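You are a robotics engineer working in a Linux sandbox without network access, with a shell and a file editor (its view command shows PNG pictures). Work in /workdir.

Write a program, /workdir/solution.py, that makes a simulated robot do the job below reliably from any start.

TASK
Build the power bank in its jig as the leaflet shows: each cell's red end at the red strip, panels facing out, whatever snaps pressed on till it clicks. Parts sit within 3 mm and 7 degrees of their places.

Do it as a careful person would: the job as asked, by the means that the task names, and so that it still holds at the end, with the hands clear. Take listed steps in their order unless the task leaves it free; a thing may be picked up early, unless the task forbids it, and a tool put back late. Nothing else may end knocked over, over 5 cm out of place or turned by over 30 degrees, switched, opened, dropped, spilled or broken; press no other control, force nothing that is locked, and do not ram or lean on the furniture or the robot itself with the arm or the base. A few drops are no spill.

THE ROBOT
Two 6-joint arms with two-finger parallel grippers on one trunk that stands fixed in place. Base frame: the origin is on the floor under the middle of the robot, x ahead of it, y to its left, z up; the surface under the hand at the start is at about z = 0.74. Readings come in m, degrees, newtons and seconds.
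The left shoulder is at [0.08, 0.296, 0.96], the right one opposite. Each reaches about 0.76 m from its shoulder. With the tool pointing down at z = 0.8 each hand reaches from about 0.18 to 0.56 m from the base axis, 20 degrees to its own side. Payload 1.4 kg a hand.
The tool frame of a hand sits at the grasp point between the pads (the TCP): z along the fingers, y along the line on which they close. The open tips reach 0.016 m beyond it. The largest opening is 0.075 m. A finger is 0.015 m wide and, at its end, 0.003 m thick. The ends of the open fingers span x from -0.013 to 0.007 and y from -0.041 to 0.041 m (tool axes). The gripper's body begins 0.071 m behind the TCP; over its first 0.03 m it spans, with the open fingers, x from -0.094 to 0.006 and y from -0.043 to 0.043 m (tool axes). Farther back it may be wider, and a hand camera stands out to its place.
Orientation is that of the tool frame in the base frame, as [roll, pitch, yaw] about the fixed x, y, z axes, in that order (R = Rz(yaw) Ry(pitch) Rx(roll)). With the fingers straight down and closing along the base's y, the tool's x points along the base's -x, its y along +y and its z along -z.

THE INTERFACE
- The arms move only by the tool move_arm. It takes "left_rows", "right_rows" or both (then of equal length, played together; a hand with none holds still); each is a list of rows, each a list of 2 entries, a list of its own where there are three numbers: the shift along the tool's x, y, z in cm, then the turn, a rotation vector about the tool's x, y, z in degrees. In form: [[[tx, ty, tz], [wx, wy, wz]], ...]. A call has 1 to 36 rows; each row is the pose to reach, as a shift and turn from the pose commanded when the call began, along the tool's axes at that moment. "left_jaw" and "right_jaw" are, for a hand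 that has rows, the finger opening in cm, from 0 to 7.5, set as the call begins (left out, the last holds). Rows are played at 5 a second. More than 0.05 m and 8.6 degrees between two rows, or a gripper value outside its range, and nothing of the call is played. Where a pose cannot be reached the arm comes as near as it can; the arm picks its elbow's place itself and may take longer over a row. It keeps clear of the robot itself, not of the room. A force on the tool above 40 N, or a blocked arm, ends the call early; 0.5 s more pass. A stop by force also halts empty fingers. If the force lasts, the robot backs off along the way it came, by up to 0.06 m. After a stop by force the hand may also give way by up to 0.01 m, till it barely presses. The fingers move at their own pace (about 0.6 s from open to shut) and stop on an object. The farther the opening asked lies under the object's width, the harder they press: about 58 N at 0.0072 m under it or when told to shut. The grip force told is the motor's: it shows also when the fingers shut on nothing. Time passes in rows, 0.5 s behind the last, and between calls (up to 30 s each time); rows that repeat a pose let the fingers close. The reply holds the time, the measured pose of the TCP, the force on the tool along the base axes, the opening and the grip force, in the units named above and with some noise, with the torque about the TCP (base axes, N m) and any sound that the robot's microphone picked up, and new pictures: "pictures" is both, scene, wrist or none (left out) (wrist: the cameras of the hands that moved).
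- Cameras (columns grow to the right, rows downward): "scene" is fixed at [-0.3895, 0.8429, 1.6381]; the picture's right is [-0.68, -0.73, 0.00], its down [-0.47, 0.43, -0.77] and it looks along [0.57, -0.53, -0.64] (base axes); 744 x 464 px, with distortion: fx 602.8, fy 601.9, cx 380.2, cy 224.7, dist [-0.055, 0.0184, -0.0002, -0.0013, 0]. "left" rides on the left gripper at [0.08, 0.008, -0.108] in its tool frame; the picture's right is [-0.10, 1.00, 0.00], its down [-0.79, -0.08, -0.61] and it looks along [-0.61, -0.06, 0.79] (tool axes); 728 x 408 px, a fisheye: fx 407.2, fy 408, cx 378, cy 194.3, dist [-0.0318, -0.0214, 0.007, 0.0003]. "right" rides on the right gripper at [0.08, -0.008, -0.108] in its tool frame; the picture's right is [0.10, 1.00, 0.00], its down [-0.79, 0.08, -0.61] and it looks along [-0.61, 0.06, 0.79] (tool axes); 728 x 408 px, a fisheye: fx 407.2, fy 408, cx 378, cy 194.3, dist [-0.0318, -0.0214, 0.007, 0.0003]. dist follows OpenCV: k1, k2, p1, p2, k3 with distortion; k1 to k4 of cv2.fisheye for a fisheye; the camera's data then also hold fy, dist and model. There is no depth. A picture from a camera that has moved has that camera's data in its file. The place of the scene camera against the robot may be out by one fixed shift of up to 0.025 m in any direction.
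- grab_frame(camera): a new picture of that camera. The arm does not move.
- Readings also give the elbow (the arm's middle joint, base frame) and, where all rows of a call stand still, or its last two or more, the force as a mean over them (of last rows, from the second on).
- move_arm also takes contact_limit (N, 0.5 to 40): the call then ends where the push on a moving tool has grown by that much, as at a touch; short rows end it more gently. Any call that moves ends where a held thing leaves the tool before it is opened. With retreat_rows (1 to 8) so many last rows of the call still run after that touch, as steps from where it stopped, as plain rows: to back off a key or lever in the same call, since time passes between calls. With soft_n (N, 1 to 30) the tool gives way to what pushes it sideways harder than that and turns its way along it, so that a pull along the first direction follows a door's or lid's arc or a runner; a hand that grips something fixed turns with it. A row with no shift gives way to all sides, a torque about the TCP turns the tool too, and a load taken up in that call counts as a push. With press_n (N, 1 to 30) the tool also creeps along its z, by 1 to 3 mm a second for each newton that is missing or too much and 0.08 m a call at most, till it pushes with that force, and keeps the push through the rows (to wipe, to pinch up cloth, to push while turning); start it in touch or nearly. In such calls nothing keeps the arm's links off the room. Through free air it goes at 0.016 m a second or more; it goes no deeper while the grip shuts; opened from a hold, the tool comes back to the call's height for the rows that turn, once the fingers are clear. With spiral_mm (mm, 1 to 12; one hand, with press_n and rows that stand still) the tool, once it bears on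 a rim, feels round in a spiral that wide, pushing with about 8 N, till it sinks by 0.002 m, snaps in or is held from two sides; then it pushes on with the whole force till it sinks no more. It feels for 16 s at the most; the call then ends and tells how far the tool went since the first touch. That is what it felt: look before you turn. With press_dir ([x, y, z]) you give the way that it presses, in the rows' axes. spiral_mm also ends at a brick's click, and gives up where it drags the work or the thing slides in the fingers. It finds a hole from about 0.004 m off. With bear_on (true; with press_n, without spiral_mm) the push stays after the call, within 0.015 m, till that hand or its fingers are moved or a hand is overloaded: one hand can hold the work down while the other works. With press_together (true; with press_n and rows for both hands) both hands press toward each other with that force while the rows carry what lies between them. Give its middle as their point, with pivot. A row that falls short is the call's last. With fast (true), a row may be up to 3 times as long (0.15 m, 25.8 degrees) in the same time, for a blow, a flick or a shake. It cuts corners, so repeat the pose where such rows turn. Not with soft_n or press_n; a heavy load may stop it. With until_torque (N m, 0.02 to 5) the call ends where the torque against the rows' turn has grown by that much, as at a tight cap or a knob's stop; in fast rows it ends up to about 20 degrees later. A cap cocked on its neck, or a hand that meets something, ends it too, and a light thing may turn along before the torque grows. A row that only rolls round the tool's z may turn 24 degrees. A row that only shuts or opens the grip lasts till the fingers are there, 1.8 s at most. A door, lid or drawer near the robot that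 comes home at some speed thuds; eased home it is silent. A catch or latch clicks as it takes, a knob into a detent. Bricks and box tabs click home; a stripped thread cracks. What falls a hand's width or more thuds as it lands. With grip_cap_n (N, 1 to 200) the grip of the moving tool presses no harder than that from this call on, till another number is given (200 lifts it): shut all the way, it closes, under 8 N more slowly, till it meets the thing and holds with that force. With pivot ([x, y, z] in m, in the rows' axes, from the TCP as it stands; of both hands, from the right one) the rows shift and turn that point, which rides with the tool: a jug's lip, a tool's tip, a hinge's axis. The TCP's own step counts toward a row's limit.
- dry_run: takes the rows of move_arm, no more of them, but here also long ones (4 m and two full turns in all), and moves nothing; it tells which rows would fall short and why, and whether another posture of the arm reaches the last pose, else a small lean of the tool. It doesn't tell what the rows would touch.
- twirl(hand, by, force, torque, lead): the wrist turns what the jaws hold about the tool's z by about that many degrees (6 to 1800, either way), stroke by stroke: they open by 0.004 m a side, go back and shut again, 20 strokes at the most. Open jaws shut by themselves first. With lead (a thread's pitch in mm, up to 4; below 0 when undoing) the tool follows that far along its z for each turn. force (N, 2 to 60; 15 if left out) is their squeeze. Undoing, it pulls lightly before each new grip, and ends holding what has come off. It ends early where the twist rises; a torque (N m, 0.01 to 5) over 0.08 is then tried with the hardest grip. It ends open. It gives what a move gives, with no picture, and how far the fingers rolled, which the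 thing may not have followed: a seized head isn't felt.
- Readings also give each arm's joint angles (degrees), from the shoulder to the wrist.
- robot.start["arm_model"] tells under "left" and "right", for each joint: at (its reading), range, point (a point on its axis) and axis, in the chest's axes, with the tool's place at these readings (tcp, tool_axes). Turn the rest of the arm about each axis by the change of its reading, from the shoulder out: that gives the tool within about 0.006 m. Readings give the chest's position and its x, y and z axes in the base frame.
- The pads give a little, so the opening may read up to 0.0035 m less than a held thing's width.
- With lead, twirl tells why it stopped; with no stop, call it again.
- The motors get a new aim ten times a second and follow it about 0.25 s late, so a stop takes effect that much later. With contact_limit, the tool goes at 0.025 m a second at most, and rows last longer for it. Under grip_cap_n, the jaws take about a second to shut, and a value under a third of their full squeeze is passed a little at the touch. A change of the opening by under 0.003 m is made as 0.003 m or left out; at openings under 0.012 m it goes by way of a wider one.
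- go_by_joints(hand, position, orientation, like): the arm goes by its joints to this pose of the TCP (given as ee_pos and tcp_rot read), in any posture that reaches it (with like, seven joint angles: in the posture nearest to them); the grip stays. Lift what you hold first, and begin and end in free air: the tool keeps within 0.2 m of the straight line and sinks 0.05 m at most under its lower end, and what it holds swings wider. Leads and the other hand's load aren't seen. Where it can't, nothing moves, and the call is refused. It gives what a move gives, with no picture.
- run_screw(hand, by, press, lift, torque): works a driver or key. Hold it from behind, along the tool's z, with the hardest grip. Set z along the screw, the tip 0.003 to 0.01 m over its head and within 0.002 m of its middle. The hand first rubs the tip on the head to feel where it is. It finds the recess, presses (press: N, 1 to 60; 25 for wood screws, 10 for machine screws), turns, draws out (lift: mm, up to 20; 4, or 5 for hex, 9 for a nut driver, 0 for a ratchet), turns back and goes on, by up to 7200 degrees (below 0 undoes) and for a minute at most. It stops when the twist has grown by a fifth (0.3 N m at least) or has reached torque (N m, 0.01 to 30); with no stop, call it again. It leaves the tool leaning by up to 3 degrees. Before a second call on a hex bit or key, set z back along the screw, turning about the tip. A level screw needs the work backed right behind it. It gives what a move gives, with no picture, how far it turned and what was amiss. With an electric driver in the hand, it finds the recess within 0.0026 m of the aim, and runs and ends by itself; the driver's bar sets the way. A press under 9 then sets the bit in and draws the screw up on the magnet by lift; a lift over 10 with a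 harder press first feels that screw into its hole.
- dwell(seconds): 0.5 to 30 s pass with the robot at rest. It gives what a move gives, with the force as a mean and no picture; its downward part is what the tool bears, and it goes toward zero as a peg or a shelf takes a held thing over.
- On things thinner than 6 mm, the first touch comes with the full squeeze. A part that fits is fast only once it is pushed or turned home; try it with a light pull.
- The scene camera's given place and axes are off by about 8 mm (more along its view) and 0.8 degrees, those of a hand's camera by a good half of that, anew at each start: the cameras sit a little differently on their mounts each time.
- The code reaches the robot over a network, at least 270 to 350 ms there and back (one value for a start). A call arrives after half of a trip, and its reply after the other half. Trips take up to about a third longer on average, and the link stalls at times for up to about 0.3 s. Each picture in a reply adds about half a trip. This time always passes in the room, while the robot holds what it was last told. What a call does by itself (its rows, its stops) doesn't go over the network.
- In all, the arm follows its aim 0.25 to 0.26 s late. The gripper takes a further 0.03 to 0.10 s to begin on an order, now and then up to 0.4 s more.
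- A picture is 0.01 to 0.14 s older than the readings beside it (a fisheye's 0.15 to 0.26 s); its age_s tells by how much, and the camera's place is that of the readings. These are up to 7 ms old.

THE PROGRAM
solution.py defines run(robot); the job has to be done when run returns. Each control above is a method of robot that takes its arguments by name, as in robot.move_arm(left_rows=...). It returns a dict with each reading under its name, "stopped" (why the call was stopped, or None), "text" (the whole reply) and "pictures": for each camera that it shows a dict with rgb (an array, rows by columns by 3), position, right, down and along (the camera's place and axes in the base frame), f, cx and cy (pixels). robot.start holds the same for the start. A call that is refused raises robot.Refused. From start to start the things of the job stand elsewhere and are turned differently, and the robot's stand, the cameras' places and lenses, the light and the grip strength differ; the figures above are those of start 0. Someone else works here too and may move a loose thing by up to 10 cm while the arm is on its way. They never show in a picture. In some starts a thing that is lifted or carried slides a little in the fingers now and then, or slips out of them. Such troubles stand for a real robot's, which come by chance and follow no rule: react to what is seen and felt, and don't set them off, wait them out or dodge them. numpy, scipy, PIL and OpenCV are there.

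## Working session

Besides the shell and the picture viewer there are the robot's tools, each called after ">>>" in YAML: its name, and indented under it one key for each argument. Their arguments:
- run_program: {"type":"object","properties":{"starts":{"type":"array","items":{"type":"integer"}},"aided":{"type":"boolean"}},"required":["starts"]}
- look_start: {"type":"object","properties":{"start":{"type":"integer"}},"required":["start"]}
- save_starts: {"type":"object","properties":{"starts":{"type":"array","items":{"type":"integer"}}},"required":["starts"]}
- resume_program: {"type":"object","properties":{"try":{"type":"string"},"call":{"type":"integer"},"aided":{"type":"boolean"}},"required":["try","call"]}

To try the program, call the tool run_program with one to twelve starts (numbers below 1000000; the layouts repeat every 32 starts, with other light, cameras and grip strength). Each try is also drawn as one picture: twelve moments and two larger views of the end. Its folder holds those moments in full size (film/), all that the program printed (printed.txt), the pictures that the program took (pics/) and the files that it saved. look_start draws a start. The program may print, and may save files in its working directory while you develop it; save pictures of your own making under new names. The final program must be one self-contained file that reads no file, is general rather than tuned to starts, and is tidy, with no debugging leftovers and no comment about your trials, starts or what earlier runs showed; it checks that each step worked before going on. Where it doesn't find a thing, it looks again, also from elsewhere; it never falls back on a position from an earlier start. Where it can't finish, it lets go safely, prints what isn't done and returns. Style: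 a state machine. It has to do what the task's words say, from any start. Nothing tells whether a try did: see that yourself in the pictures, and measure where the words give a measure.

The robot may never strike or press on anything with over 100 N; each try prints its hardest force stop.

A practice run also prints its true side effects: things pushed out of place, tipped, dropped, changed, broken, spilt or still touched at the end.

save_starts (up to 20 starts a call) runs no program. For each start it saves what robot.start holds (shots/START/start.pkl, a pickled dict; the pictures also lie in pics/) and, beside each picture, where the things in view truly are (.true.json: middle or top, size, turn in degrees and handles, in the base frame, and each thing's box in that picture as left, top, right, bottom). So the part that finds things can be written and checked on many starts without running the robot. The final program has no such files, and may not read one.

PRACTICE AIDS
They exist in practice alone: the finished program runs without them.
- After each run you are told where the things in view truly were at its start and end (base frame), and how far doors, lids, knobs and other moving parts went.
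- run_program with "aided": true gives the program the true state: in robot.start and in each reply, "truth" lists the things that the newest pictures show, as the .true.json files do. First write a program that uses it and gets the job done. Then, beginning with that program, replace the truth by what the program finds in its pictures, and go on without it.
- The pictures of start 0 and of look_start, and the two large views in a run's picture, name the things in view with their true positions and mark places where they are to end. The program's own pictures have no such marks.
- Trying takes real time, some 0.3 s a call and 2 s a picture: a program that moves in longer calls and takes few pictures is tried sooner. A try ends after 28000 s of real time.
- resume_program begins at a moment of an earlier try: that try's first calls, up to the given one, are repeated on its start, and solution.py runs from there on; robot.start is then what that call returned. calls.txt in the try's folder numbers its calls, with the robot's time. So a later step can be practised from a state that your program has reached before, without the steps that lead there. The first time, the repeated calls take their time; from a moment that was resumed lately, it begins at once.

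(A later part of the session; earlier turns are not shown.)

```bash
cd /workdir && wc -l src/*.py && cat src/m_job.py
```

```text
    98 src/a_geom.py
   319 src/b_vision.py
    71 src/c_hand.py
   129 src/d_models.py
    65 src/e_kinematics.py
   182 src/f_arm.py
   207 src/g_parts.py
   159 src/h_find.py
   305 src/i_scene.py
   272 src/j_plan.py
   144 src/k_rig.py
   565 src/m_job.py
  2516 total


# ---------------------------------------------------------------- the job

# Where each hand looks from: x, distance from the middle line, z, turn outward, lean, opening.
LOOKOUTS = [(0.27, 0.39, 0.97, 24, -5, WIDE), (0.24, 0.26, 0.95, -10, -20, 0.045), (0.36, 0.18, 0.97, -10, -3, 0),
            (0.44, 0.18, 0.93, -3, 25, 0), (0.40, 0.50, 0.95, -20, 8, 0)]
SEARCH_GRID = [np.array([x, y, TABLE_Z]) for x in (0.27, 0.44, 0.61) for y in np.arange(-0.54, 0.64, 0.195)]
MOST_SETBACKS = 10          # in any one step
LOAD = 2.2                  # newtons with which a part bears on a ledge
SOFTNESS = 7.5 * MM         # how far the hand gives way sideways to a newton
IN_PADS = np.array([1, 0, 1, 0, 1, 0])      # the motions that flat pads leave to a part
GRASP_DOUBT = spread([1.8, 0.2, 1.3], [0.3, 1.5, 0.25])
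SLIDE_DOUBT = spread([5, 0.2, 5], [0.3, 10, 0.25])


def lookout(arm, x, y, z, yaw, pitch):
    return pose(pointing(yaw * arm.side, pitch), (x, y * arm.side, z))


def parking(arm):
    return lookout(arm, 0.22, 0.52, 0.97, 35, 0)


def hover(T, height):
    """A pose from which the hand comes straight down on T, or along its fingers where it leans sideways."""
    return shift(*unit(Z - T[2, 1] * T[:3, 1]) * height) @ T


@dataclass(eq=False)
class Step:
    """The building in of one part."""

    kind: Kind
    seat: np.ndarray
    part: Body = None           # once it has been let go in the seat
    done: bool = False          # whether it has been seen in place or, if it snaps, heard to click
    doubt: float = 1.0          # how likely it is to need a press
    taps: int = 0
    setbacks: float = 0.0


class Job:
    """The state machine: each state is a method that gives the next one."""

    def __init__(self, robot):
        self.rig, self.kinds = Rig(robot), kinds_in_order()
        self.scene = Scene(self.rig.arms)
        self.steps = [Step(kind, seat) for kind in self.kinds.values() for seat in kind.seats]
        self.step = self.steps[0]
        self.active = self.part = self.carry = self.last_seen = None
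        self.frame = self.goal = self.taken = None
        self.rounds, self.snaps, self.pops, self.glances = 0, 0, 0, []

    def run(self, state):
        while state:
            try:
                state = state()
            except Halted:
                state = self.setback(self.recover)

    # ------------------------------------------------------------ helpers

    @property
    def kind(self):
        return self.step.kind

    @property
    def arm(self):
        return self.carry.arm

    @property
    def floor(self):
        """The height above which the hands may move freely."""
        held = [arm.holding for arm in self.rig.arms]
        tops = [apply(body.pose, body.shape.corners)[:, 2].max() for body in self.scene.bodies() if body not in held]
        return max(tops + [TABLE_Z + 45 * MM]) + 15 * MM

    @property
    def clicked(self):
        """Whether something has snapped since the part was taken or touched."""
        return self.rig.snaps > self.snaps

    @property
    def unsnapped(self):
        """How many of the placed parts still have to snap."""
        return sum(bool(step.part and step.kind.guides.snap) for step in self.steps) - self.rig.snaps

    @property
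    def pressable(self):
        """The steps with a placed part that snaps and is not under the lid."""
        lid = [step.kind.name for step in self.steps].index("lid")
        return [step for step in self.steps[lid if self.steps[lid].part else 0:] if step.part and step.kind.guides.snap]

    def setback(self, state, weight=1.0):
        """Goes on with that state, unless too much has gone wrong in this step."""
        self.step.setbacks += weight
        if self.step.setbacks <= MOST_SETBACKS:
            return state
        return self.give_up if self.step.setbacks <= MOST_SETBACKS + 3 else self.report

    def planner(self, part):
        return Planner(self.scene, part, self.step.seat)

    def shun(self):
        """Makes the present grasp less likely to be chosen again."""
        self.part.shunned.append((self.arm, self.carry.index))

    def lose(self):
        """Forgets a part that is not where it was thought to be."""
        self.last_seen = self.part.place
        self.scene.parts.remove(self.part)
        self.part = None
        return self.setback(self.search)

    def travel(self, arm, T, jaw=None, margin=0.0):
        """Takes one hand to T, over all things, while the other keeps out of its way."""
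        if self.active not in (None, arm):
            self.park()
        self.active, arm.bias, arm.jaw = arm, np.zeros(3), jaw or arm.opening
        T = shift(*off_plate(hand_points(T, arm.jaw))) @ T
        if arm.adrift:
            self.rig.play(arm, self.rig.line(arm, arm.pose_at(self.rig.raised(arm, arm.aim, self.floor)), 0.01))
            with suppress(Halted):
                self.rig.jump(arm, arm.aim)
        self.rig.play(arm, self.rig.route(arm, T, self.floor + margin), jaw)

    def view_from(self, arm, T, jaw=None):
        self.travel(arm, T, jaw)
        return self.rig.look(arm)

    def park(self):
        if self.active:
            self.travel(self.active, parking(self.active), margin=0.03)
        self.active = None

    def look_at(self, point, distance=0.11):
        """A picture of that point, if a hand can get there."""
        arm, T = vantage(self.scene, self.rig.arms, point, distance)
        with suppress(Halted):
            if arm:
                view = self.view_from(arm, T, WIDE)
                self.scene.sight_fixtures(view)
                return view

    def housing_in(self, view):
        """The housing's pose as a picture shows it, or else as it is known."""
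        frame = self.scene.sight(view, self.scene.housing)
        return self.scene.housing.pose if frame is None else frame

    def gripping(self, arm):
        """Whether the fingers are as far apart as the grasp should keep them."""
        width, askew = self.kind.grasps.widths[self.carry.index], 10 * MM * abs(self.carry.pick[2, 1])
        return -2.2 * MM - 0.05 * width < arm.opening - width < 0.2 * MM + 0.05 * width + askew

    def gauge(self, view):
        """Finds how the part sits in the fingers. Since things behind it may mislead, a change has to suit
        the picture before as well; and since the hand shades the part, no shading is expected."""
        arm, shape, flat = view.arm, self.part.shape, np.zeros(3)
        self.part.pose = arm.held
        present, taken = inv(arm.grasp @ arm.mount), inv(self.taken @ arm.mount)
        others = self.scene.around(view, self.part)
        self.glances = self.glances[-1:] + [(view, others)]
        near = fit_shape(view, shape, taken, carried(GRASP_DOUBT, self.taken), flat, others)
        choices = [(present, 1.1), (between(present, near.T, 2)[0], 1.07), (near.T, 1.0)]
        if near.score < 0.5 and len(self.glances) > 1:
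            slid = fit_shape(view, shape, taken, carried(SLIDE_DOUBT, self.taken), flat, others).T
            if shape.distance(apply(inv(arm.mount @ slid), PAD_POINTS)).min() < 0:
                choices.append((slid, 0.6))
        best = np.argmax([trust * sum(0.05 + support(picture, shape, T, flat, behind) for picture, behind in self.glances)
                          for T, trust in choices])
        arm.grasp = inv(arm.mount @ choices[best][0])
        if best == 3:
            self.taken = self.taken @ from_twist(to_twist(inv(self.taken) @ arm.grasp) * IN_PADS)
        self.part.pose = arm.held

    def measure(self, view):
        """Fits the held part and the housing to one picture; gives whether the housing showed."""
        scene = self.scene
        self.gauge(view)
        frame = scene.sight(view, scene.housing)
        if frame is not None:
            self.frame = frame
        return frame is not None

    def tool_at(self, offset=(0, 0, 0, 0)):
        """The tool's pose that holds the part in its seat, moved by an offset (x, y, z, turn) in the housing's axes."""
        seat = shift(*self.goal[:3, 3] + offset[:3]) @ turn(Z, offset[3]) @ pose(self.goal[:3, :3])
        return self.frame @ seat @ self.arm.grasp

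    def landing(self):
        """By how much the held part's foot is off its seat (x, y, z, turn) in the housing's axes,
        and the heights of its two ends."""
        held, kind = inv(self.frame) @ self.arm.held, self.kind
        points = kind.foot + np.vstack([0 * Z, kind.ends * (kind.axle is None)]) @ self.goal[:3, :3]
        misses = apply(held, points) - apply(self.goal, points)
        return np.r_[misses[0], wrap(heading(held) - heading(self.goal))], misses[1:, 2]

    def touch_down(self, offset, within, tries):
        """Lowers the held part lightly till it lands near an offset (x, y) from its seat, and gives its landing."""
        arm, guides = self.arm, self.kind.guides
        for _ in range(tries):
            self.rig.hop(arm, self.tool_at(np.r_[offset, 0, 0]), guides.entry + 7 * MM, guides.ledge - 8 * MM)
            miss = self.landing()[0]
            arm.bias = arm.bias + 0.5 * self.frame[:3, :2] @ (offset - miss[:2])
            if norm(offset - miss[:2]) < within or self.clicked:
                break
        return miss

    def slide(self, offset, push=(0, 0)):
        """Pushes the held part along what it bears on, to an offset, and gives its landing."""
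        foot = apply(inv(self.arm.grasp), self.kind.foot)
        self.rig.rub(self.arm, self.tool_at(offset), foot, LOAD, self.frame[:3, :2] @ push)
        return self.landing()

    def rub_in(self):
        """Sets the part down and rubs it to and fro, edging sideways, till it drops in; gives whether it did.
        The push that it takes each way is learnt from stroke to stroke."""
        guides = self.kind.guides
        start, *targets = guides.zigzag()
        miss, heights = self.slide(self.touch_down(start, 2.4 * MM, 3) * [1, 1, 1, 0])
        ledge = heights - max(heights.mean() - guides.ledge - 3 * MM, 0)
        pushes = np.outer([1, -1], 0.5 * unit(guides.stroke))
        for count, target in enumerate(targets):
            if self.clicked or heights.max() < guides.low or (ledge - heights).min() > guides.sink:
                return np.abs(miss[:2]).max() < 6 * MM
            if np.abs(miss[:2]).max() > 9 * MM:
                break
            miss, heights = self.slide(np.r_[target, miss[2], 0], pushes[count % 2])
            pushes[count % 2] += (0.6 * (target - miss[:2]) / SOFTNESS).clip(-0.4, 0.4)
            pushes = pushes.clip(-1 - 2 * (guides.stroke > 0), 1 + 2 * (guides.stroke > 0))
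        return False

    def set_on(self):
        """Sets the part down till it lands on its seat; gives whether it did."""
        return norm(self.touch_down(np.zeros(2), 0.9 * MM, 8)[:2]) < 0.9 * MM or self.clicked

    def lay_down(self, goal):
        """Sets the held part on the table, so that it comes to rest at the goal."""
        arm = self.active
        tool = eased(goal @ arm.grasp)
        tool[2, 3] += TABLE_Z - apply(tool @ inv(arm.grasp), self.part.shape.points)[:, 2].min()
        self.travel(arm, shift(z=14 * MM) @ tool)
        self.rig.hop(arm, tool, 11 * MM, -7 * MM)
        self.leave_at(goal)

    def touch(self, arm, T, tip):
        """Sets the shut fingertips lightly on what lies under them at the pose T."""
        self.rig.settle(arm, shift(z=7 * MM) @ T, tip, 0.8 * MM, 2.5 * MM, 3, 5 * MM)
        self.rig.hop(arm, T, 4 * MM, -7 * MM)

    def let_go(self):
        """Opens the fingers as far as there is room, and lifts them clear."""
        rig, arm = self.rig, self.active
        rig.relax(arm)
        shut = arm.opening
        jaws = np.minimum(shut + np.array([3.6, 4.8, 6.5, 9, 12]) * MM, WIDE)
        room = clearance(hand_points(np.tile(arm.pose, (len(jaws), 1, 1)), jaws), self.scene.bodies(arm.holding))
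        jaw = jaws[np.minimum.accumulate(room) >= min(room[0] - 0.1 * MM, 1.5 * MM)][-1]
        for jaw in jaw, jaw + 3 * MM:
            rig.grip(arm, jaw)
            if arm.opening > shut + 2 * MM:
                break
        if shut + 2 * MM < arm.opening < jaw - 2.5 * MM:
            rig.grip(arm, arm.opening - 0.5 * MM)
        arm.holding = None
        rig.play(arm, rig.line(arm, hover(arm.pose, 22 * MM), 5 * MM))

    def leave_at(self, T):
        """Notes where the active hand leaves the part."""
        self.part.pose, self.part.cov = T, spread(2, 4)
        self.part.pin(self.active, self.active.q)

    def in_seat(self, view):
        """Whether a picture shows the placed part in its seat; None if it does not show the part."""
        part = self.part
        seat = self.housing_in(view) @ part.seat
        part.pose, part.cov = seat, spread([1.5, 1.5, 3], 3)
        if self.scene.examine(view, part)[0] > FAIR:
            off, ray = to_twist(inv(seat) @ part.pose), unit(apply(inv(part.pose), view.camera[:3, 3]))
            off[:3] -= ray * np.clip(ray @ off[:3], -2.5 * MM, 2.5 * MM)
            off[3:] -= 0 if part.kind.axle is None else part.kind.axle * (part.kind.axle @ off[3:])
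            return norm(off[:3]) < 2.2 * MM and norm(off[3:]) < 5 * DEG

    # ------------------------------------------------------------ states

    def overview(self):
        """Both hands look over the table; their cameras are gauged on the fingers, and all things are found."""
        rig, scene, views = self.rig, self.scene, []
        for arm in sorted(rig.arms, key=lambda arm: -abs(arm.pose[1, 3])):
            rig.jump(arm, arm.joints_for(parking(arm)))
        for arm in rig.arms:
            own = []
            for *spot, jaw in LOOKOUTS:
                rig.play(arm, rig.line(arm, shift(x=-0.01 * self.step.setbacks) @ lookout(arm, *spot), 0.035), jaw)
                own.append(rig.look(arm))
                own[-1].hidden[:] = 0
            rig.play(arm, rig.line(arm, parking(arm), 0.035))
            arm.mount = find_mount(arm.hand, [(view, view.opening) for view in own[:2]])[0]
            arm.wood = wood_colour([view.mask_fingers() for view in own])
            views += own
        scene.find_housing(views)
        if not scene.housing:
            return self.setback(self.overview)
        scene.find_leaflet(views)
        scene.take_stock(views, self.kinds)
        return self.choose

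    def choose(self):
        """Takes up the leaflet's next step; before a new kind of part, all that snaps has to have clicked."""
        waiting, pressable = [step for step in self.steps if not step.part], self.pressable
        if self.rig.pops > self.pops:
            self.pops, near = self.rig.pops, (self.scene.housing.pose @ self.step.seat)[:3, 3]
            for step in pressable:
                step.doubt = max(step.doubt, 0.9 * np.exp(-max(step.part.distance(near), 0) / 0.04))
        if pressable and not (waiting and pressable[-1].kind is waiting[0].kind):
            if self.unsnapped > 0 or any(step.doubt == 1 for step in pressable):
                self.step = max(pressable, key=lambda step: step.doubt)
                return self.tap
            for step in pressable:
                step.done, step.doubt = True, 0.01
                self.scene.merge(step.part)
        if not waiting:
            return self.finish
        self.step = waiting[0]
        return self.plan

    def plan(self):
        """Picks the part, the hand and the grasp."""
        self.scene.refresh()
        planners, arms = [self.planner(part) for part in self.scene.loose(self.kind)], self.rig.arms
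        if not planners:
            return self.setback(self.search)
        carries = [planner.direct(planner.part.pose, arms) for planner in planners]
        if cheapest(carries).cost > DETOUR + 1:
            carries = [planner.plan(planner.part.pose, arms) for planner in planners]
        self.carry = cheapest(carries)
        self.part = planners[carries.index(self.carry)].part
        return self.inspect if np.isfinite(self.carry.cost) else self.draw_near

    def draw_near(self):
        """Drags a part that no grasp reaches to a better distance, with the fingertips hooked over its edge."""
        rig, scene, part = self.rig, self.scene, self.part
        out = min(((part.place - arm.base[:3, 3]) * [1, 1, 0] for arm in rig.arms), key=norm)
        way = unit(out) * np.sign(0.35 - norm(out))
        hook = part.hook(way)
        arm, T, tip, cost = fingertips_on(rig.arms, hook, scene.bodies(part), None, 0, range(-56, 57, 7))
        if not (np.isfinite(cost) and scene.reexamine(self.view_from(arm, shift(z=30 * MM) @ T, WIDE), part)):
            return self.lose()
        if np.isfinite(self.planner(part).plan(part.pose, rig.arms).cost):
            return self.setback(self.plan, 0.5)
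        T = shift(*part.hook(way) - hook) @ T
        self.travel(arm, shift(z=20 * MM) @ T, 0)
        self.touch(arm, T, tip)
        start = arm.pose
        for step in self.planner(part).drag(way):
            rig.rub(arm, shift(*step) @ start, tip, 2, 1.5 * way)
        self.leave_at(shift(*(arm.pose - start)[:2, 3]) @ part.pose)
        rig.play(arm, rig.line(arm, shift(z=20 * MM) @ arm.pose, 8 * MM))
        return self.setback(self.plan)

    def search(self):
        """Looks for a part of the next kind: where one was last seen, round that place, then all over the table."""
        scene, views = self.scene, []
        centre = scene.housing.place if self.last_seen is None else np.r_[self.last_seen[:2], TABLE_Z]
        near = [centre + 0.07 * way for way in (0 * X, -X, Y, X, -Y)] if self.last_seen is not None else []
        known = len(scene.loose(self.kind))
        for point in near + sorted(SEARCH_GRID, key=lambda point: norm(point - centre)):
            view = self.look_at(point, 0.12 + 0.01 * (self.step.setbacks % 3))
            if view:
                views = views[-2:] + [view]
                scene.find(views, self.kind)
            if len(scene.loose(self.kind)) > known:
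                scene.ground(scene.parts[-1])
                break
        return self.plan

    def inspect(self):
        """Looks at the part from just above, and plans the grasp anew on what it sees."""
        part, scene = self.part, self.scene
        for _ in range(3):
            arm, planned = self.arm, self.carry.pick
            view = self.view_from(arm, hover(planned, 35 * MM + 0.25 * part.kind.size.max()), WIDE)
            scene.sight_fixtures(view)
            if not scene.reexamine(view, part):
                view = self.look_at(part.place)
                if not (view and scene.reexamine(view, part)):
                    return self.lose()
            for other in scene.parts:
                if other is not part and other.seat is None and other.distance(part.place) < 0.05:
                    scene.examine(view, other, 2)
            planner = self.planner(part)
            carry = planner.plan(part.pose, [arm])
            if carry.cost > self.carry.cost + 2:
                carry = planner.plan(part.pose, self.rig.arms)
            if not np.isfinite(carry.cost):
                return self.setback(self.plan)
            self.carry, moved = carry, to_twist(inv(planned) @ carry.pick)
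            if carry.arm is arm and norm(moved[:3]) < 0.025 and norm(moved[3:]) < 22 * DEG:
                break
        return self.take

    def take(self):
        """Comes down over the part, shuts the fingers, makes sure that they hold it, and lifts it."""
        rig, arm, part, carry = self.rig, self.arm, self.part, self.carry
        self.travel(arm, hover(carry.pick, 26 * MM), carry.opening)
        rig.settle(arm, hover(carry.pick, 14 * MM), PAD, 1 * MM, 2.5 * MM, 3, 4 * MM)
        rig.settle(arm, carry.pick, PAD, 0.8 * MM, 0.8 * MM, 5)
        miss = to_twist(inv(carry.pick) @ arm.pose)
        rig.grip(arm, 0)
        if not self.gripping(arm):
            rig.grip(arm, carry.opening)
            rig.play(arm, rig.line(arm, hover(arm.pose, 24 * MM), 5 * MM))
            self.shun()
            return self.setback(self.plan)
        arm.holding, part.anchor, askew = part, None, inv(part.pose) @ arm.pose
        arm.grasp = self.taken = part.kind.grasps.poses[carry.index] @ from_twist(miss * IN_PADS)
        self.frame, self.goal = self.scene.housing.pose, inv(self.scene.housing.pose) @ carry.goal
        self.rounds, self.snaps, self.glances = 0, rig.snaps, []
        rig.play(arm, rig.line(arm, hover(arm.pose, 24 * MM), 4 * MM) + [arm.joints_for(hover(arm.pose, 45 * MM))])
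        view = rig.look(arm)
        if arm.opening > part.kind.grasps.widths[carry.index] + 1 * MM:
            arm.grasp = askew
            return self.setback(self.put_aside, 0.5)
        self.gauge(view)
        return self.bring if carry.final else self.put_down

    def put_down(self):
        """Lays the part on the table, to take it another way."""
        self.lay_down(self.carry.goal)
        self.let_go()
        return self.setback(self.plan, 0.5)

    def put_aside(self):
        """Gives up a grasp with which the part would not go in."""
        goal = self.planner(self.part).aside(self.arm) if self.kind.stands else None
        if goal is None:
            return self.bring if self.carry.final else self.put_down
        self.shun()
        self.carry.goal, self.carry.final = goal, False
        return self.put_down

    def bring(self):
        """Holds the part over its seat, and sees both in one picture."""
        arm, entry = self.arm, self.kind.guides.entry
        if self.kind.stands and self.rounds == 0 and arm.leeway(self.tool_at((0, 0, entry + 6 * MM, 0))) < 0:
            self.rounds += 1
            return self.setback(self.put_aside)
        seen = self.measure(self.view_from(arm, self.tool_at((0, 0, entry + 14 * MM, 0))))
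        if arm.empty:
            return self.setback(self.recover)
        if not seen:
            asides = np.array([self.tool_at((x, y, entry + 30 * MM, 0)) for x, y in ((0, -0.075), (0.04, -0.075), (0, 0.06))])
            asides = asides[np.isfinite(reach_costs(arm, asides))]
            if any(self.measure(self.view_from(arm, aside)) for aside in asides) or len(asides):
                self.travel(arm, self.tool_at((0, 0, entry + 14 * MM, 0)))
        grasp = arm.grasp
        self.rig.settle(arm, self.tool_at((0, 0, entry + 6 * MM, 0)), inv(grasp)[:3, 3], 0.8 * MM, 2.5 * MM, 3)
        self.measure(self.rig.look(arm))
        return self.insert if np.abs(apply(inv(grasp) @ arm.grasp, PAD) - PAD).max() < 3 * MM else self.setback(self.bring)

    def insert(self):
        """Brings the part into its guides and works it down in them."""
        guides = self.kind.guides
        if not (self.rub_in() if guides.sink else self.set_on()):
            self.rounds += 1
            return self.release if self.clicked else self.setback(self.bring if self.rounds % 3 else self.put_aside)
        miss = self.landing()[0]
        if guides.snap == "held":
            self.rig.press(self.arm, apply(inv(self.arm.grasp), self.kind.foot), self.snaps)
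        elif miss[2] > guides.home + 1.5 * MM:
            for way in BOTH:
                miss = self.slide(miss - [0, 0, 2 * MM, 0], 0.7 * way * unit(guides.stroke))[0]
        return self.release

    def release(self):
        """Lets the part go in its seat."""
        step, part = self.step, self.part
        self.leave_at(self.frame @ self.goal)
        step.part, step.doubt, step.taps, part.seat, self.last_seen = part, 1.0, 0, self.goal, None
        self.let_go()
        if not self.kind.guides.snap:
            return self.check
        if self.clicked:
            step.done, step.doubt = True, 0.2
        return self.choose

    def tap(self):
        """Presses a placed part home with the shut fingertips."""
        rig, step, known = self.rig, self.step, self.scene.housing.pose
        top = apply(known @ step.seat, step.kind.shape.bounds[1] * Z)
        arm, T, tip, _ = fingertips_on(rig.arms, top, self.scene.bodies(step.part), self.active, step.taps)
        self.part, self.snaps, step.taps, step.doubt = step.part, rig.snaps, step.taps + 1, step.doubt / 2
        T = self.housing_in(self.view_from(arm, shift(z=20 * MM) @ T, 0)) @ inv(known) @ T
        self.touch(arm, T, tip)
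        rig.press(arm, tip, self.snaps)
        rig.play(arm, rig.line(arm, shift(z=20 * MM) @ T, 8 * MM))
        if self.clicked or self.unsnapped <= 0:
            step.done, step.doubt = True, 0.01
            return self.choose
        return self.setback(self.choose if step.done else self.check)

    def check(self):
        """Looks whether the part lies in its seat; if it does not, or will not click, it is taken out again."""
        step, part, arm = self.step, self.part, self.active
        seated = self.in_seat(self.view_from(arm, hover(arm.pose, 28 * MM), WIDE))
        if not seated:
            view = self.look_at(part.place, 0.08)
            seated = self.in_seat(view) if view else seated
        if not self.kind.guides.snap:
            step.done = bool(seated)
        elif seated and step.taps < 2:
            return self.choose
        elif seated is not None and not np.isfinite(self.planner(part).plan(part.pose, self.rig.arms).cost):
            return self.choose
        if step.done:
            return self.choose
        step.part = part.seat = None
        return self.setback(self.plan)

    def recover(self):
        """Sorts things out after a move that ended early."""
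        arm, step = self.active, self.step
        if not self.scene.housing:
            return self.overview
        if not (arm and arm.holding):
            if step.part:
                return self.choose if step.done or self.kind.guides.snap else self.check
            if self.part and self.carry.arm:
                self.shun()
            return self.plan
        if step.part or self.clicked:
            return self.release
        self.part.pose = arm.held
        self.rig.play(arm, [arm.aim] * 4)
        if arm.empty:
            arm.holding = None
            return self.lose()
        self.rounds += 1
        return self.put_aside if self.rounds > 1 else self.bring if self.carry.final else self.put_down

    def give_up(self):
        """Lays down what the hand holds, and takes the hands away."""
        arm = self.active
        if arm and arm.holding:
            goal = None if self.step.part or self.clicked else self.planner(self.part).aside(arm)
            if goal is not None:
                self.lay_down(goal)
            self.let_go()
        return self.finish

    def finish(self):
        self.park()
        return self.report

    def report(self):
        left = [step.kind.name for step in self.steps if not step.done]
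        if self.unsnapped > 0:
            left.append(f"{self.unsnapped} placed but not snapped")
        print("Not done: " + ", ".join(left) if left else "The power bank is built.")


def run(robot):
    job = Job(robot)
    job.run(job.overview)
```

```bash
cd /workdir && cat src/g_parts.py src/d_models.py
```

```text
# ---------------------------------------------------------------- the parts, their seats and the ways to hold them

PAD_OUTLINE = np.array([(6.8, 16), (-5, 16), (-17, 2), (-26, -11)]) * MM
PAD = 11 * MM * Z
PAD_POINTS = np.array([(x, 0, z) for x in (-5, 0, 5) for z in (2, 9, 15)]) * MM
HALF_TURN = turn(Z, np.pi)
EITHER_WAY = (np.eye(4), HALF_TURN)


class Grasps:
    """Poses of the tool in a part's frame, each with the width that it grips and a cost."""

    def __init__(self):
        self.poses, self.widths, self.costs = np.zeros((0, 4, 4)), np.zeros(0), np.zeros(0)

    def add(self, T, width, cost):
        self.poses, self.widths = np.vstack([self.poses, [T]]), np.r_[self.widths, width * MM]
        self.costs = np.r_[self.costs, cost]

    def from_above(self, across, width, spots, down=-Z):
        """Grasps that close along `across`, at several leans. A spot (x, y, z, cost) is where the fingertips reach."""
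        for y in (across, -across):
            for pitch in range(-35, 43, 7):
                R = np.column_stack([np.cross(y, down), y, down]) @ rot(-Y * pitch * DEG)
                corners = PAD_OUTLINE[:, :1] * R[:, 0] + PAD_OUTLINE[:, 1:] * R[:, 2]
                pad = R @ PAD
                pad += down * ((corners @ down).max() - pad @ down)
                for *spot, cost in spots:
                    self.add(pose(R, np.array(spot) * MM - pad), width, cost + (pitch / 30) ** 2)
        return self

    def all_round(self, width, depths):
        """Grasps that close along y and come from any side. A depth (mm, cost) is how far the tips pass the middle."""
        for side in np.eye(4), HALF_TURN:
            for angle in np.arange(0, 360, 7.5) * DEG:
                for depth, cost in depths:
                    self.add(turn(Y, angle) @ side @ shift(-MM, 0, depth * MM - TIP), width, cost + np.sin(2 * angle) ** 2 / 2)
        return self


@dataclass
class Guides:
    """How a part goes into its seat; heights are over the seat, all in millimetres."""

    entry: float                # where it meets the highest rim
    ledge: float                # where it hangs when it misses
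    sink: float                 # by how much it has to drop from where it first landed to count as in
    low: float                  # under which it is in, wherever it first landed
    home: float                 # where it is let go
    stroke: tuple = (0, 0)      # how far it is rubbed to and fro
    edging: tuple = (0,)        # through which offsets it is edged meanwhile, square to the strokes
    snap: str = ""              # "held" or "tapped": whether it is first pressed on before or after it is let go

    def __post_init__(self):
        for name in "entry", "ledge", "sink", "low", "home", "stroke", "edging":
            setattr(self, name, np.array(getattr(self, name)) * MM)

    def zigzag(self):
        """The offsets at which the part is set down and at which its strokes end."""
        across = np.interp(np.arange(0, len(self.edging) - 1, 0.1), np.arange(len(self.edging)), self.edging)
        sides = np.r_[0, (-1) ** np.arange(len(across) - 1)]
        return np.outer(across, self.stroke == 0) + np.outer(sides, self.stroke)


@dataclass(eq=False)
class Kind:
    """What the parts of one kind have in common."""

    name: str
    shape: Shape
    hues: list                  # the colours to look for
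    grasps: Grasps
    seats: list                 # in the housing (mm)
    guides: Guides
    rests: tuple = (np.eye(4),)  # the turns in which it may lie; the first is upright
    twins: tuple = (np.eye(4),)  # the turns that leave it as it was
    flips: tuple = ()           # the turns that leave its outline as it was, but not its marks
    guises: tuple = ()          # the ways of lying that look much alike from one side
    axle: np.ndarray = None     # about which it is round
    roll: int = 25              # how far the hand may lean sideways when it takes the part
    play: float = 14 * MM       # how much wider than the part the fingers best open
    levels: float = 10 * DEG    # up to which tilt it is taken to lie flat
    stands: bool = True         # whether it can be put down upright on the table

    def __post_init__(self):
        self.seats = [shift(*np.array(seat) * MM) for seat in self.seats]
        self.size = self.shape.bounds[1] - self.shape.bounds[0]
        self.foot = self.shape.bounds[0] * Z
        self.area = 0.25 * self.size.min() * self.size.max()
        self.ends = np.outer(BOTH, self.size / 2 * (X if self.size[0] >= self.size[1] else Y))

    def likelihood(self, T):
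        """A part is likeliest to stand upright, and least likely to lie upside down."""
        return 0.9 + 0.1 * T[2, 2] if len(self.rests) > 1 else 1.0

    def half_height(self, T):
        return -(self.shape.points @ T[2, :3]).min()

    def stances(self, T):
        """The poses that look like T and suit the grasps: a round part may be spun about its axle."""
        if self.axle is None:
            return [T]
        spins = T @ np.array([turn(self.axle, angle) for angle in np.arange(0, 360, 3) * DEG])
        if abs(T[2, :3] @ self.axle) > 0.9:
            return spins[:60:6]
        return [spins[(spins[:, 2, :3] @ np.roll(self.axle, 1)).argmax()]]


def quarter_turns(axis, quarters=(1, 2, 3)):
    return [np.eye(4)] + [turn(axis, q * np.pi / 2) for q in quarters]


def strip_kind(name, colour, hue, side):
    grasps = Grasps().from_above(Y, 3.3, [(x, 0, 0.6, (x / 45) ** 2) for x in np.arange(-55, 56, 11)])
    guides = Guides(11, 8.6, 3.7, 3.6, 3, (3.5, 0), np.array([-3.5, 3, -8]) * side)
    return Kind(name, strip_shape(colour), [hue], grasps, [(BAY, 34.8 * side, 17.6)], guides,
                quarter_turns(X, [1]), EITHER_WAY, roll=40, stands=False)


def panel_kind(name, shape, hue, end):
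    grasps = Grasps().from_above(X, 3.6, [(0, y, 1.5, (y / 15) ** 2) for y in np.arange(-14, 15, 7)])
    guides = Guides(10.8, 10.7, 6.5, 4.4, 2, (0, 2.8), np.array([0, -2.5, 2]) * end)
    return Kind(name, shape, [hue], grasps, [(103.4 * end, 0, 21.1)], guides,
                quarter_turns(Y, [1, 3]), flips=[HALF_TURN], roll=40, stands=False)


def cell_kind():
    grasps = Grasps().from_above(X, 18, [(0, y, -4, (y / 20) ** 2) for y in np.arange(-18, 19, 6)])
    grasps.from_above(Y, 65, [(0, 0, -3, 3)])
    guides = Guides(17.3, 14.5, 7, 10, 4.5, (0, 2.5), (0, 1), "tapped")
    return Kind("cell", cell_shape(), ["green"], grasps, [(x, 0, 18) for x in BAYS], guides, flips=[HALF_TURN], axle=Y, levels=0)


def board_kind():
    grasps = Grasps().from_above(Y, 33.4, [(x, 0, -0.8, ((x - 9) / 6) ** 2) for x in (7, 9, 11)])
    grasps.from_above(Y, 48, [(x, 0, -6, 1.5 + (x / 10) ** 2) for x in (-6, 0, 6)])
    return Kind("circuit board", board_shape(), ["green"], grasps, [(80, 0, 18)], Guides(4.3, 4.3, 3.3, 0.6, 0, (0, 3), (2.5, -2.5, 3)),
                quarter_turns(Y, [2]), flips=[HALF_TURN], play=9 * MM)


def display_kind():
    grasps = Grasps().all_round(27, [(3.5, 0), (1, 0.4)])
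    grasps.from_above(X, 14, [(0, y, -3, 0.3 + (y / 8) ** 2) for y in (-5, 0, 5)])
    return Kind("display", display_shape(), ["blue", "pale"], grasps, [(71, 0, 24.3)],
                Guides(0, 0, 0, 0, 0, snap="held"), quarter_turns(Y, [1, 3, 2]), EITHER_WAY, quarter_turns(Y, [1, 3, 2])[1:])


def bar_kind():
    spots = [(x, 0, z, (x / 40) ** 2 + cost) for x in np.arange(-60, 61, 10) for z, cost in ((-1.9, 0), (-1.2, 0.3))]
    return Kind("bar", bar_shape(), ["yellow"], Grasps().from_above(Y, 12, spots), [(BAY, 16 * s, 30.2) for s in BOTH],
                Guides(3.8, 3.8, 1.2, -2.5, 1.5, (3.5, 0), (4, -2.5, 3), "tapped"), twins=EITHER_WAY, roll=40)


def lid_kind():
    grasps = Grasps().from_above(Y, 14.5, [(x, 0, 6.3, (x / 22) ** 2) for x in np.arange(-30, 31, 10)])
    return Kind("lid", lid_shape(), ["blue"], grasps, [(0, 0, LID_SEAT)], Guides(13.5, 5, 4.5, 3.5, 1.5, (3, 0), (0, 2.5, -2.5), "held"),
                flips=[HALF_TURN], roll=55)


def button_kind():
    grasps = Grasps().all_round(14.7, [(2.5, 0.6), (0.5, 1.2), (-1.5, 2)])
    grasps.from_above(Y, 14.7, [(0, 0, -3.7, 0), (0, 0, -2.5, 0.3)])
    for down in X, -X:
        grasps.from_above(Y, 14.7, [(5 * down[0], 0, z, 0.3 + (z / 4) ** 2) for z in (0, 2, 3.5)], down)
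    guides = Guides(5.4, 5.4, 2, 1.5, 1.5, (0, 3), (4.5, -2.5, 3), "tapped")
    spins = [turn(Z, angle * DEG) for angle in range(0, 360, 20)]
    return Kind("button", button_shape(), ["red"], grasps, [(-78.2, 0, 43.1)], guides, quarter_turns(Y, [3, 2]), spins,
                [turn(Y, np.pi)], [np.eye(4)] + [spin @ turn(Y, np.pi / 2) for spin in spins[:9]], Z)


def kinds_in_order():
    """The kinds of parts by name, in the order of the leaflet."""
    kinds = [strip_kind("red strip", RED, "red", 1), strip_kind("black strip", BLACK, "black", -1), cell_kind(), board_kind(),
             display_kind(), panel_kind("lamp panel", lamp_panel_shape(), "pale", -1),
             panel_kind("port panel", port_panel_shape(), "orange", 1), bar_kind(), lid_kind(), button_kind()]
    return {kind.name: kind for kind in kinds}


class Body:
    """A thing in the room; a part also has its kind and, once built in, its seat."""

    def __init__(self, shape, T, kind=None, cov=None):
        self.shape, self.pose, self.kind, self.cov = shape, T, kind, cov
        self.seat, self.anchor, self.shunned = None, None, []

    def pin(self, arm, q):
        """Notes from where the pose was taken, so that it follows what is learnt about that arm."""
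        self.anchor = arm, q, inv(arm.pose_at(q)) @ self.pose

    def constrain(self, rows, wanted, doubt):
        """Moves the pose in its likeliest way so that rows @ (small motion) comes to what is wanted."""
        gain = self.cov @ rows.T @ np.linalg.inv(rows @ self.cov @ rows.T + doubt ** 2 * np.eye(len(rows)))
        self.pose, self.cov = self.pose @ from_twist(gain @ wanted), self.cov - gain @ rows @ self.cov

    @property
    def place(self):
        return self.pose[:3, 3]

    def hook(self, way):
        """Where a fingertip has to be to pull the body that way: just behind it and under its top."""
        points = apply(self.pose, self.shape.points) - self.place
        return self.place + way * ((points @ way).min() - 6 * MM) + Z * (points[:, 2].max() - 4 * MM)

    def distance(self, points):
        return self.shape.distance(apply(inv(self.pose), points))


# ---------------------------------------------------------------- what the things look like (mm)
# All frames are turned like the housing's: x toward its port end, y toward its red side, z up.

GREY, FLOOR, METAL = (150, 152, 152), (122, 124, 124), (135, 126, 120)
WOOD, DARK_WOOD, PEG = (190, 140, 80), (125, 85, 48), (100, 65, 35)
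RED, BLACK, WHITE, ORANGE = (185, 32, 26), (46, 44, 42), (208, 198, 185), (220, 100, 15)
GREEN, DARK_GREEN, YELLOW, BLUE, BRASS = (55, 160, 85), (25, 115, 55), (205, 175, 20), (40, 80, 140), (205, 160, 95)
SCREEN, GLOW, DIGIT, LAMP_RIM = (35, 35, 42), (35, 37, 48), (70, 110, 180), (140, 135, 130)
MIRRORED, MIRRORED_WOOD, HOLE, BORE = (25, 80, 40), (130, 105, 85), (35, 25, 20), (90, 12, 10)
BOTH = (-1, 1)
BAY, PITCH, LID_SEAT = -18.0, 22.17, 41.4
BAYS = [BAY + (i - 2.5) * PITCH for i in range(6)]


def jig_shape():
    boxes = [(-119, 119, -53.9, 53.9, 0, 6, DARK_WOOD)]
    for s in BOTH:
        for e in BOTH:
            boxes += [(109.7 * e, 119.8 * e, 22.1 * s, 52.1 * s, 6, 13.2, DARK_WOOD),
                      (75.2 * e, 109.7 * e, 41.7 * s, 52.1 * s, 6, 13.2, DARK_WOOD)]
    tabs = [(119 * e, 145 * e, -11, 11, 0, 2, METAL) for e in BOTH]
    return Shape(boxes + tabs, [(2, (134 * e, 0, 4), 4.5, 2, METAL) for e in BOTH])


def housing_shape():
    """Its origin lies on the table under its middle."""
    boxes, pins = [(-108, 108, -40, 40, 6, 9, FLOOR)], []
    boxes += [(BAY + i * PITCH - 1.3, BAY + i * PITCH + 1.3, -32.5, 32.5, 9, 17.6, GREY) for i in range(-3, 4)]
    for s in BOTH:
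        boxes += [(BAY - 3 * PITCH, BAY + 3 * PITCH, 22 * s, 31 * s, 9, 9.05, RED if s > 0 else BLACK),
                  (-108, 108, 37.05 * s, 40.05 * s, 6, 19.9, GREY), (63.5, 95.5, 15 * s, 24 * s, 9, 12.95, GREY)]
        pins.append((2, (71, 19.3 * s, 15.1), 1.6, 2.15, GREY))
        for e in BOTH:
            post, stop = BAY + 74 * e, BAY + 72 * e
            pins.append((2, (post, 16 * s, 29.6), 1.8, 1.9, GREY))
            boxes += [(post - 4, post + 4, 10 * s, 22 * s, 9, 27.7, GREY),
                      (stop - 1.35, stop + 1.35, 30.2 * s, 37.05 * s, 9, 17.5, GREY),
                      (106 * e, 108 * e, 26 * s, 37.05 * s, 9, 19.7, GREY),
                      (98.1 * e, 100.8 * e, 26 * s, 37.05 * s, 9, 19.7, GREY),
                      (100.8 * e, 106 * e, 30.6 * s, 37.05 * s, 9, 19.7, GREY)]
    return Shape(boxes, pins)


def cell_tray_shape():
    """Its origin lies on the table under the red strip's holder."""
    boxes = [(-139.3, 139.3, -161, 28.1, 0, 8, WOOD)]
    for s in BOTH:
        for e in BOTH:
            boxes += [(48.2 * e, 62 * e, y + 2.4 * s, y + 10.3 * s, 8, 14.1, DARK_WOOD) for y in (0, -46)]
            for x in np.arange(-120, 121, 48) + 8.2 * s:
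                boxes.append((x - 1.8, x + 1.8, 16.3 * e - 120, 27.7 * e - 120, 8, 11.2, PEG))
    return Shape(boxes)


def part_tray_shape():
    """Its origin lies on the table under the circuit board's holder."""
    boxes = [(-134.6, 144.4, -41, 148.3, 0, 8, WOOD)]
    for s in BOTH:
        boxes += [(5 + 45.2 * s, 5 + 54.9 * s, 61.7, 136.4, 8, 15.7, DARK_WOOD), (-10, 10, 7 * s, 15 * s, 8, 15.7, DARK_WOOD)]
        boxes += [(x + 2.7 * s, x + 10.5 * s, 16.1 * e, 27.9 * e, 8, 14.1, DARK_WOOD) for x in (-115, -65) for e in BOTH]
    return Shape(boxes)


def strip_shape(colour):
    pads = [(x - BAY - 4.5, x - BAY + 4.5, -1.85, 1.85, -5.2, 6.4, BRASS) for x in BAYS]
    return Shape([(-70, 70, -1.62, 1.62, -8.6, 8.6, colour)] + pads)


def cell_shape():
    return Shape(cylinders=[(1, (0, -4.95, 0), 8.9, 27.55, GREEN), (1, (0, 27.55, 0), 8.9, 4.95, RED),
                            (1, (0, -32.5, 0), 7, 0.05, (170, 130, 90)), (1, (0, 32.5, 0), 4.2, 0.05, (150, 110, 75))])


def gloom_shape():
    """The shadow on the ribs round a cell in its bay."""
    return Shape([(-PITCH / 2 - 1.3, PITCH / 2 + 1.3, -32.5, 32.5, -0.4, -0.35, BLACK)])


def board_shape():
    """The sides of the ports mirror the board."""
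    boxes = [(-17, 17, -24, 24, -5, -3.6, DARK_GREEN), (-14.85, -3.2, -13, 13, -3.6, -0.9, BLACK)]
    for s in BOTH:
        boxes += [(2.8, 16.95, 2.25 * s, 16.7 * s, -3.6, 4.65, MIRRORED), (2.8, 17, 2.25 * s, 16.7 * s, 4.65, 4.7, METAL),
                  (16.95, 17, 2.25 * s, 16.7 * s, -3.6, 4.65, MIRRORED_WOOD), (17, 17.05, 3.4 * s, 15.6 * s, -2, 3.2, HOLE)]
    return Shape(boxes, [(2, (-8.85, 19.5 * s, -3.6), 2.46, 0.05, (150, 110, 75)) for s in BOTH], step=1.5)


def display_shape():
    eights = [(2, (1.95 * e, 3.67 * s, z), radius, 0.02, colour) for s in BOTH for e in BOTH
              for z, radius, colour in ((7.0, 2.88, DIGIT), (7.04, 1.08, GLOW))]
    return Shape([(-7, 7, -13.5, 13.5, -6.9, 6.9, WHITE), (-5.67, 5.67, -12.14, 12.14, 6.9, 6.93, SCREEN),
                  (-5, 5, -7, 7, 6.93, 6.96, GLOW)], eights, step=1)


def lamp_panel_shape():
    lamps = [(0, (-out, y, 0), radius, 0.05, colour) for y in (-15.2, 0, 15.2)
             for out, radius, colour in ((1.8, 6.4, LAMP_RIM), (1.85, 3.1, YELLOW))]
    return Shape([(-1.8, 1.8, -30, 30, -12.1, 12.1, WHITE)], lamps, step=1.5)


def port_panel_shape():
    ports = [(1.8, 1.85, 3.4 * s, 15.6 * s, -6.3, -0.5, BLACK) for s in BOTH]
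    return Shape([(-1.8, 1.8, -30, 30, -12.1, 12.1, ORANGE)] + ports, step=1.5)


def bar_shape():
    return Shape([(-80, 80, -6, 6, -2.5, 2.5, YELLOW)], [(2, (74.1 * s, 0, 2.5), 2.47, 0.05, (85, 70, 25)) for s in BOTH])


def lid_shape(z=0.0, beneath=()):
    boxes = [(-108, 108, -39.8, 39.8, -6.5, -3.5, BLUE), (-47.5, 47.5, -6.6, 6.6, 12.7, 21.4, BLACK),
             (62, 80, -16, 16, -3.5, -3.45, BLACK)]
    for s in BOTH:
        boxes += [(37.3 * s, 47.7 * s, -5.5, 5.5, -3.5, 12.7, BLUE), (-108, 108, 26 * s, 39.8 * s, -21.5, -6.5, BLUE)]
    return Shape([(*box[:4], box[4] + z, box[5] + z, box[6]) for box in boxes] + list(beneath),
                 [(2, (-78.2, 0, z - 0.8), 2.45, 2.7, WHITE)])


def closed_shape():
    """The housing with its panels and its lid on."""
    return lid_shape(LID_SEAT, [(-108, 108, -40, 40, 6, 9, GREY), (-108, 108, 26, 40, 9, 19.9, GREY),
                                (-108, 108, -40, -26, 9, 19.9, GREY), (-105.2, 0, -30, 30, 9, 33.2, WHITE),
                                (0, 105.2, -30, 30, 9, 33.2, ORANGE)])


def button_shape():
    return Shape(cylinders=[(2, (0, 0, 0), 7.35, 5.25, RED), (2, (0, 0, -5.25), 3.0, 0.03, BORE)], step=1)
```

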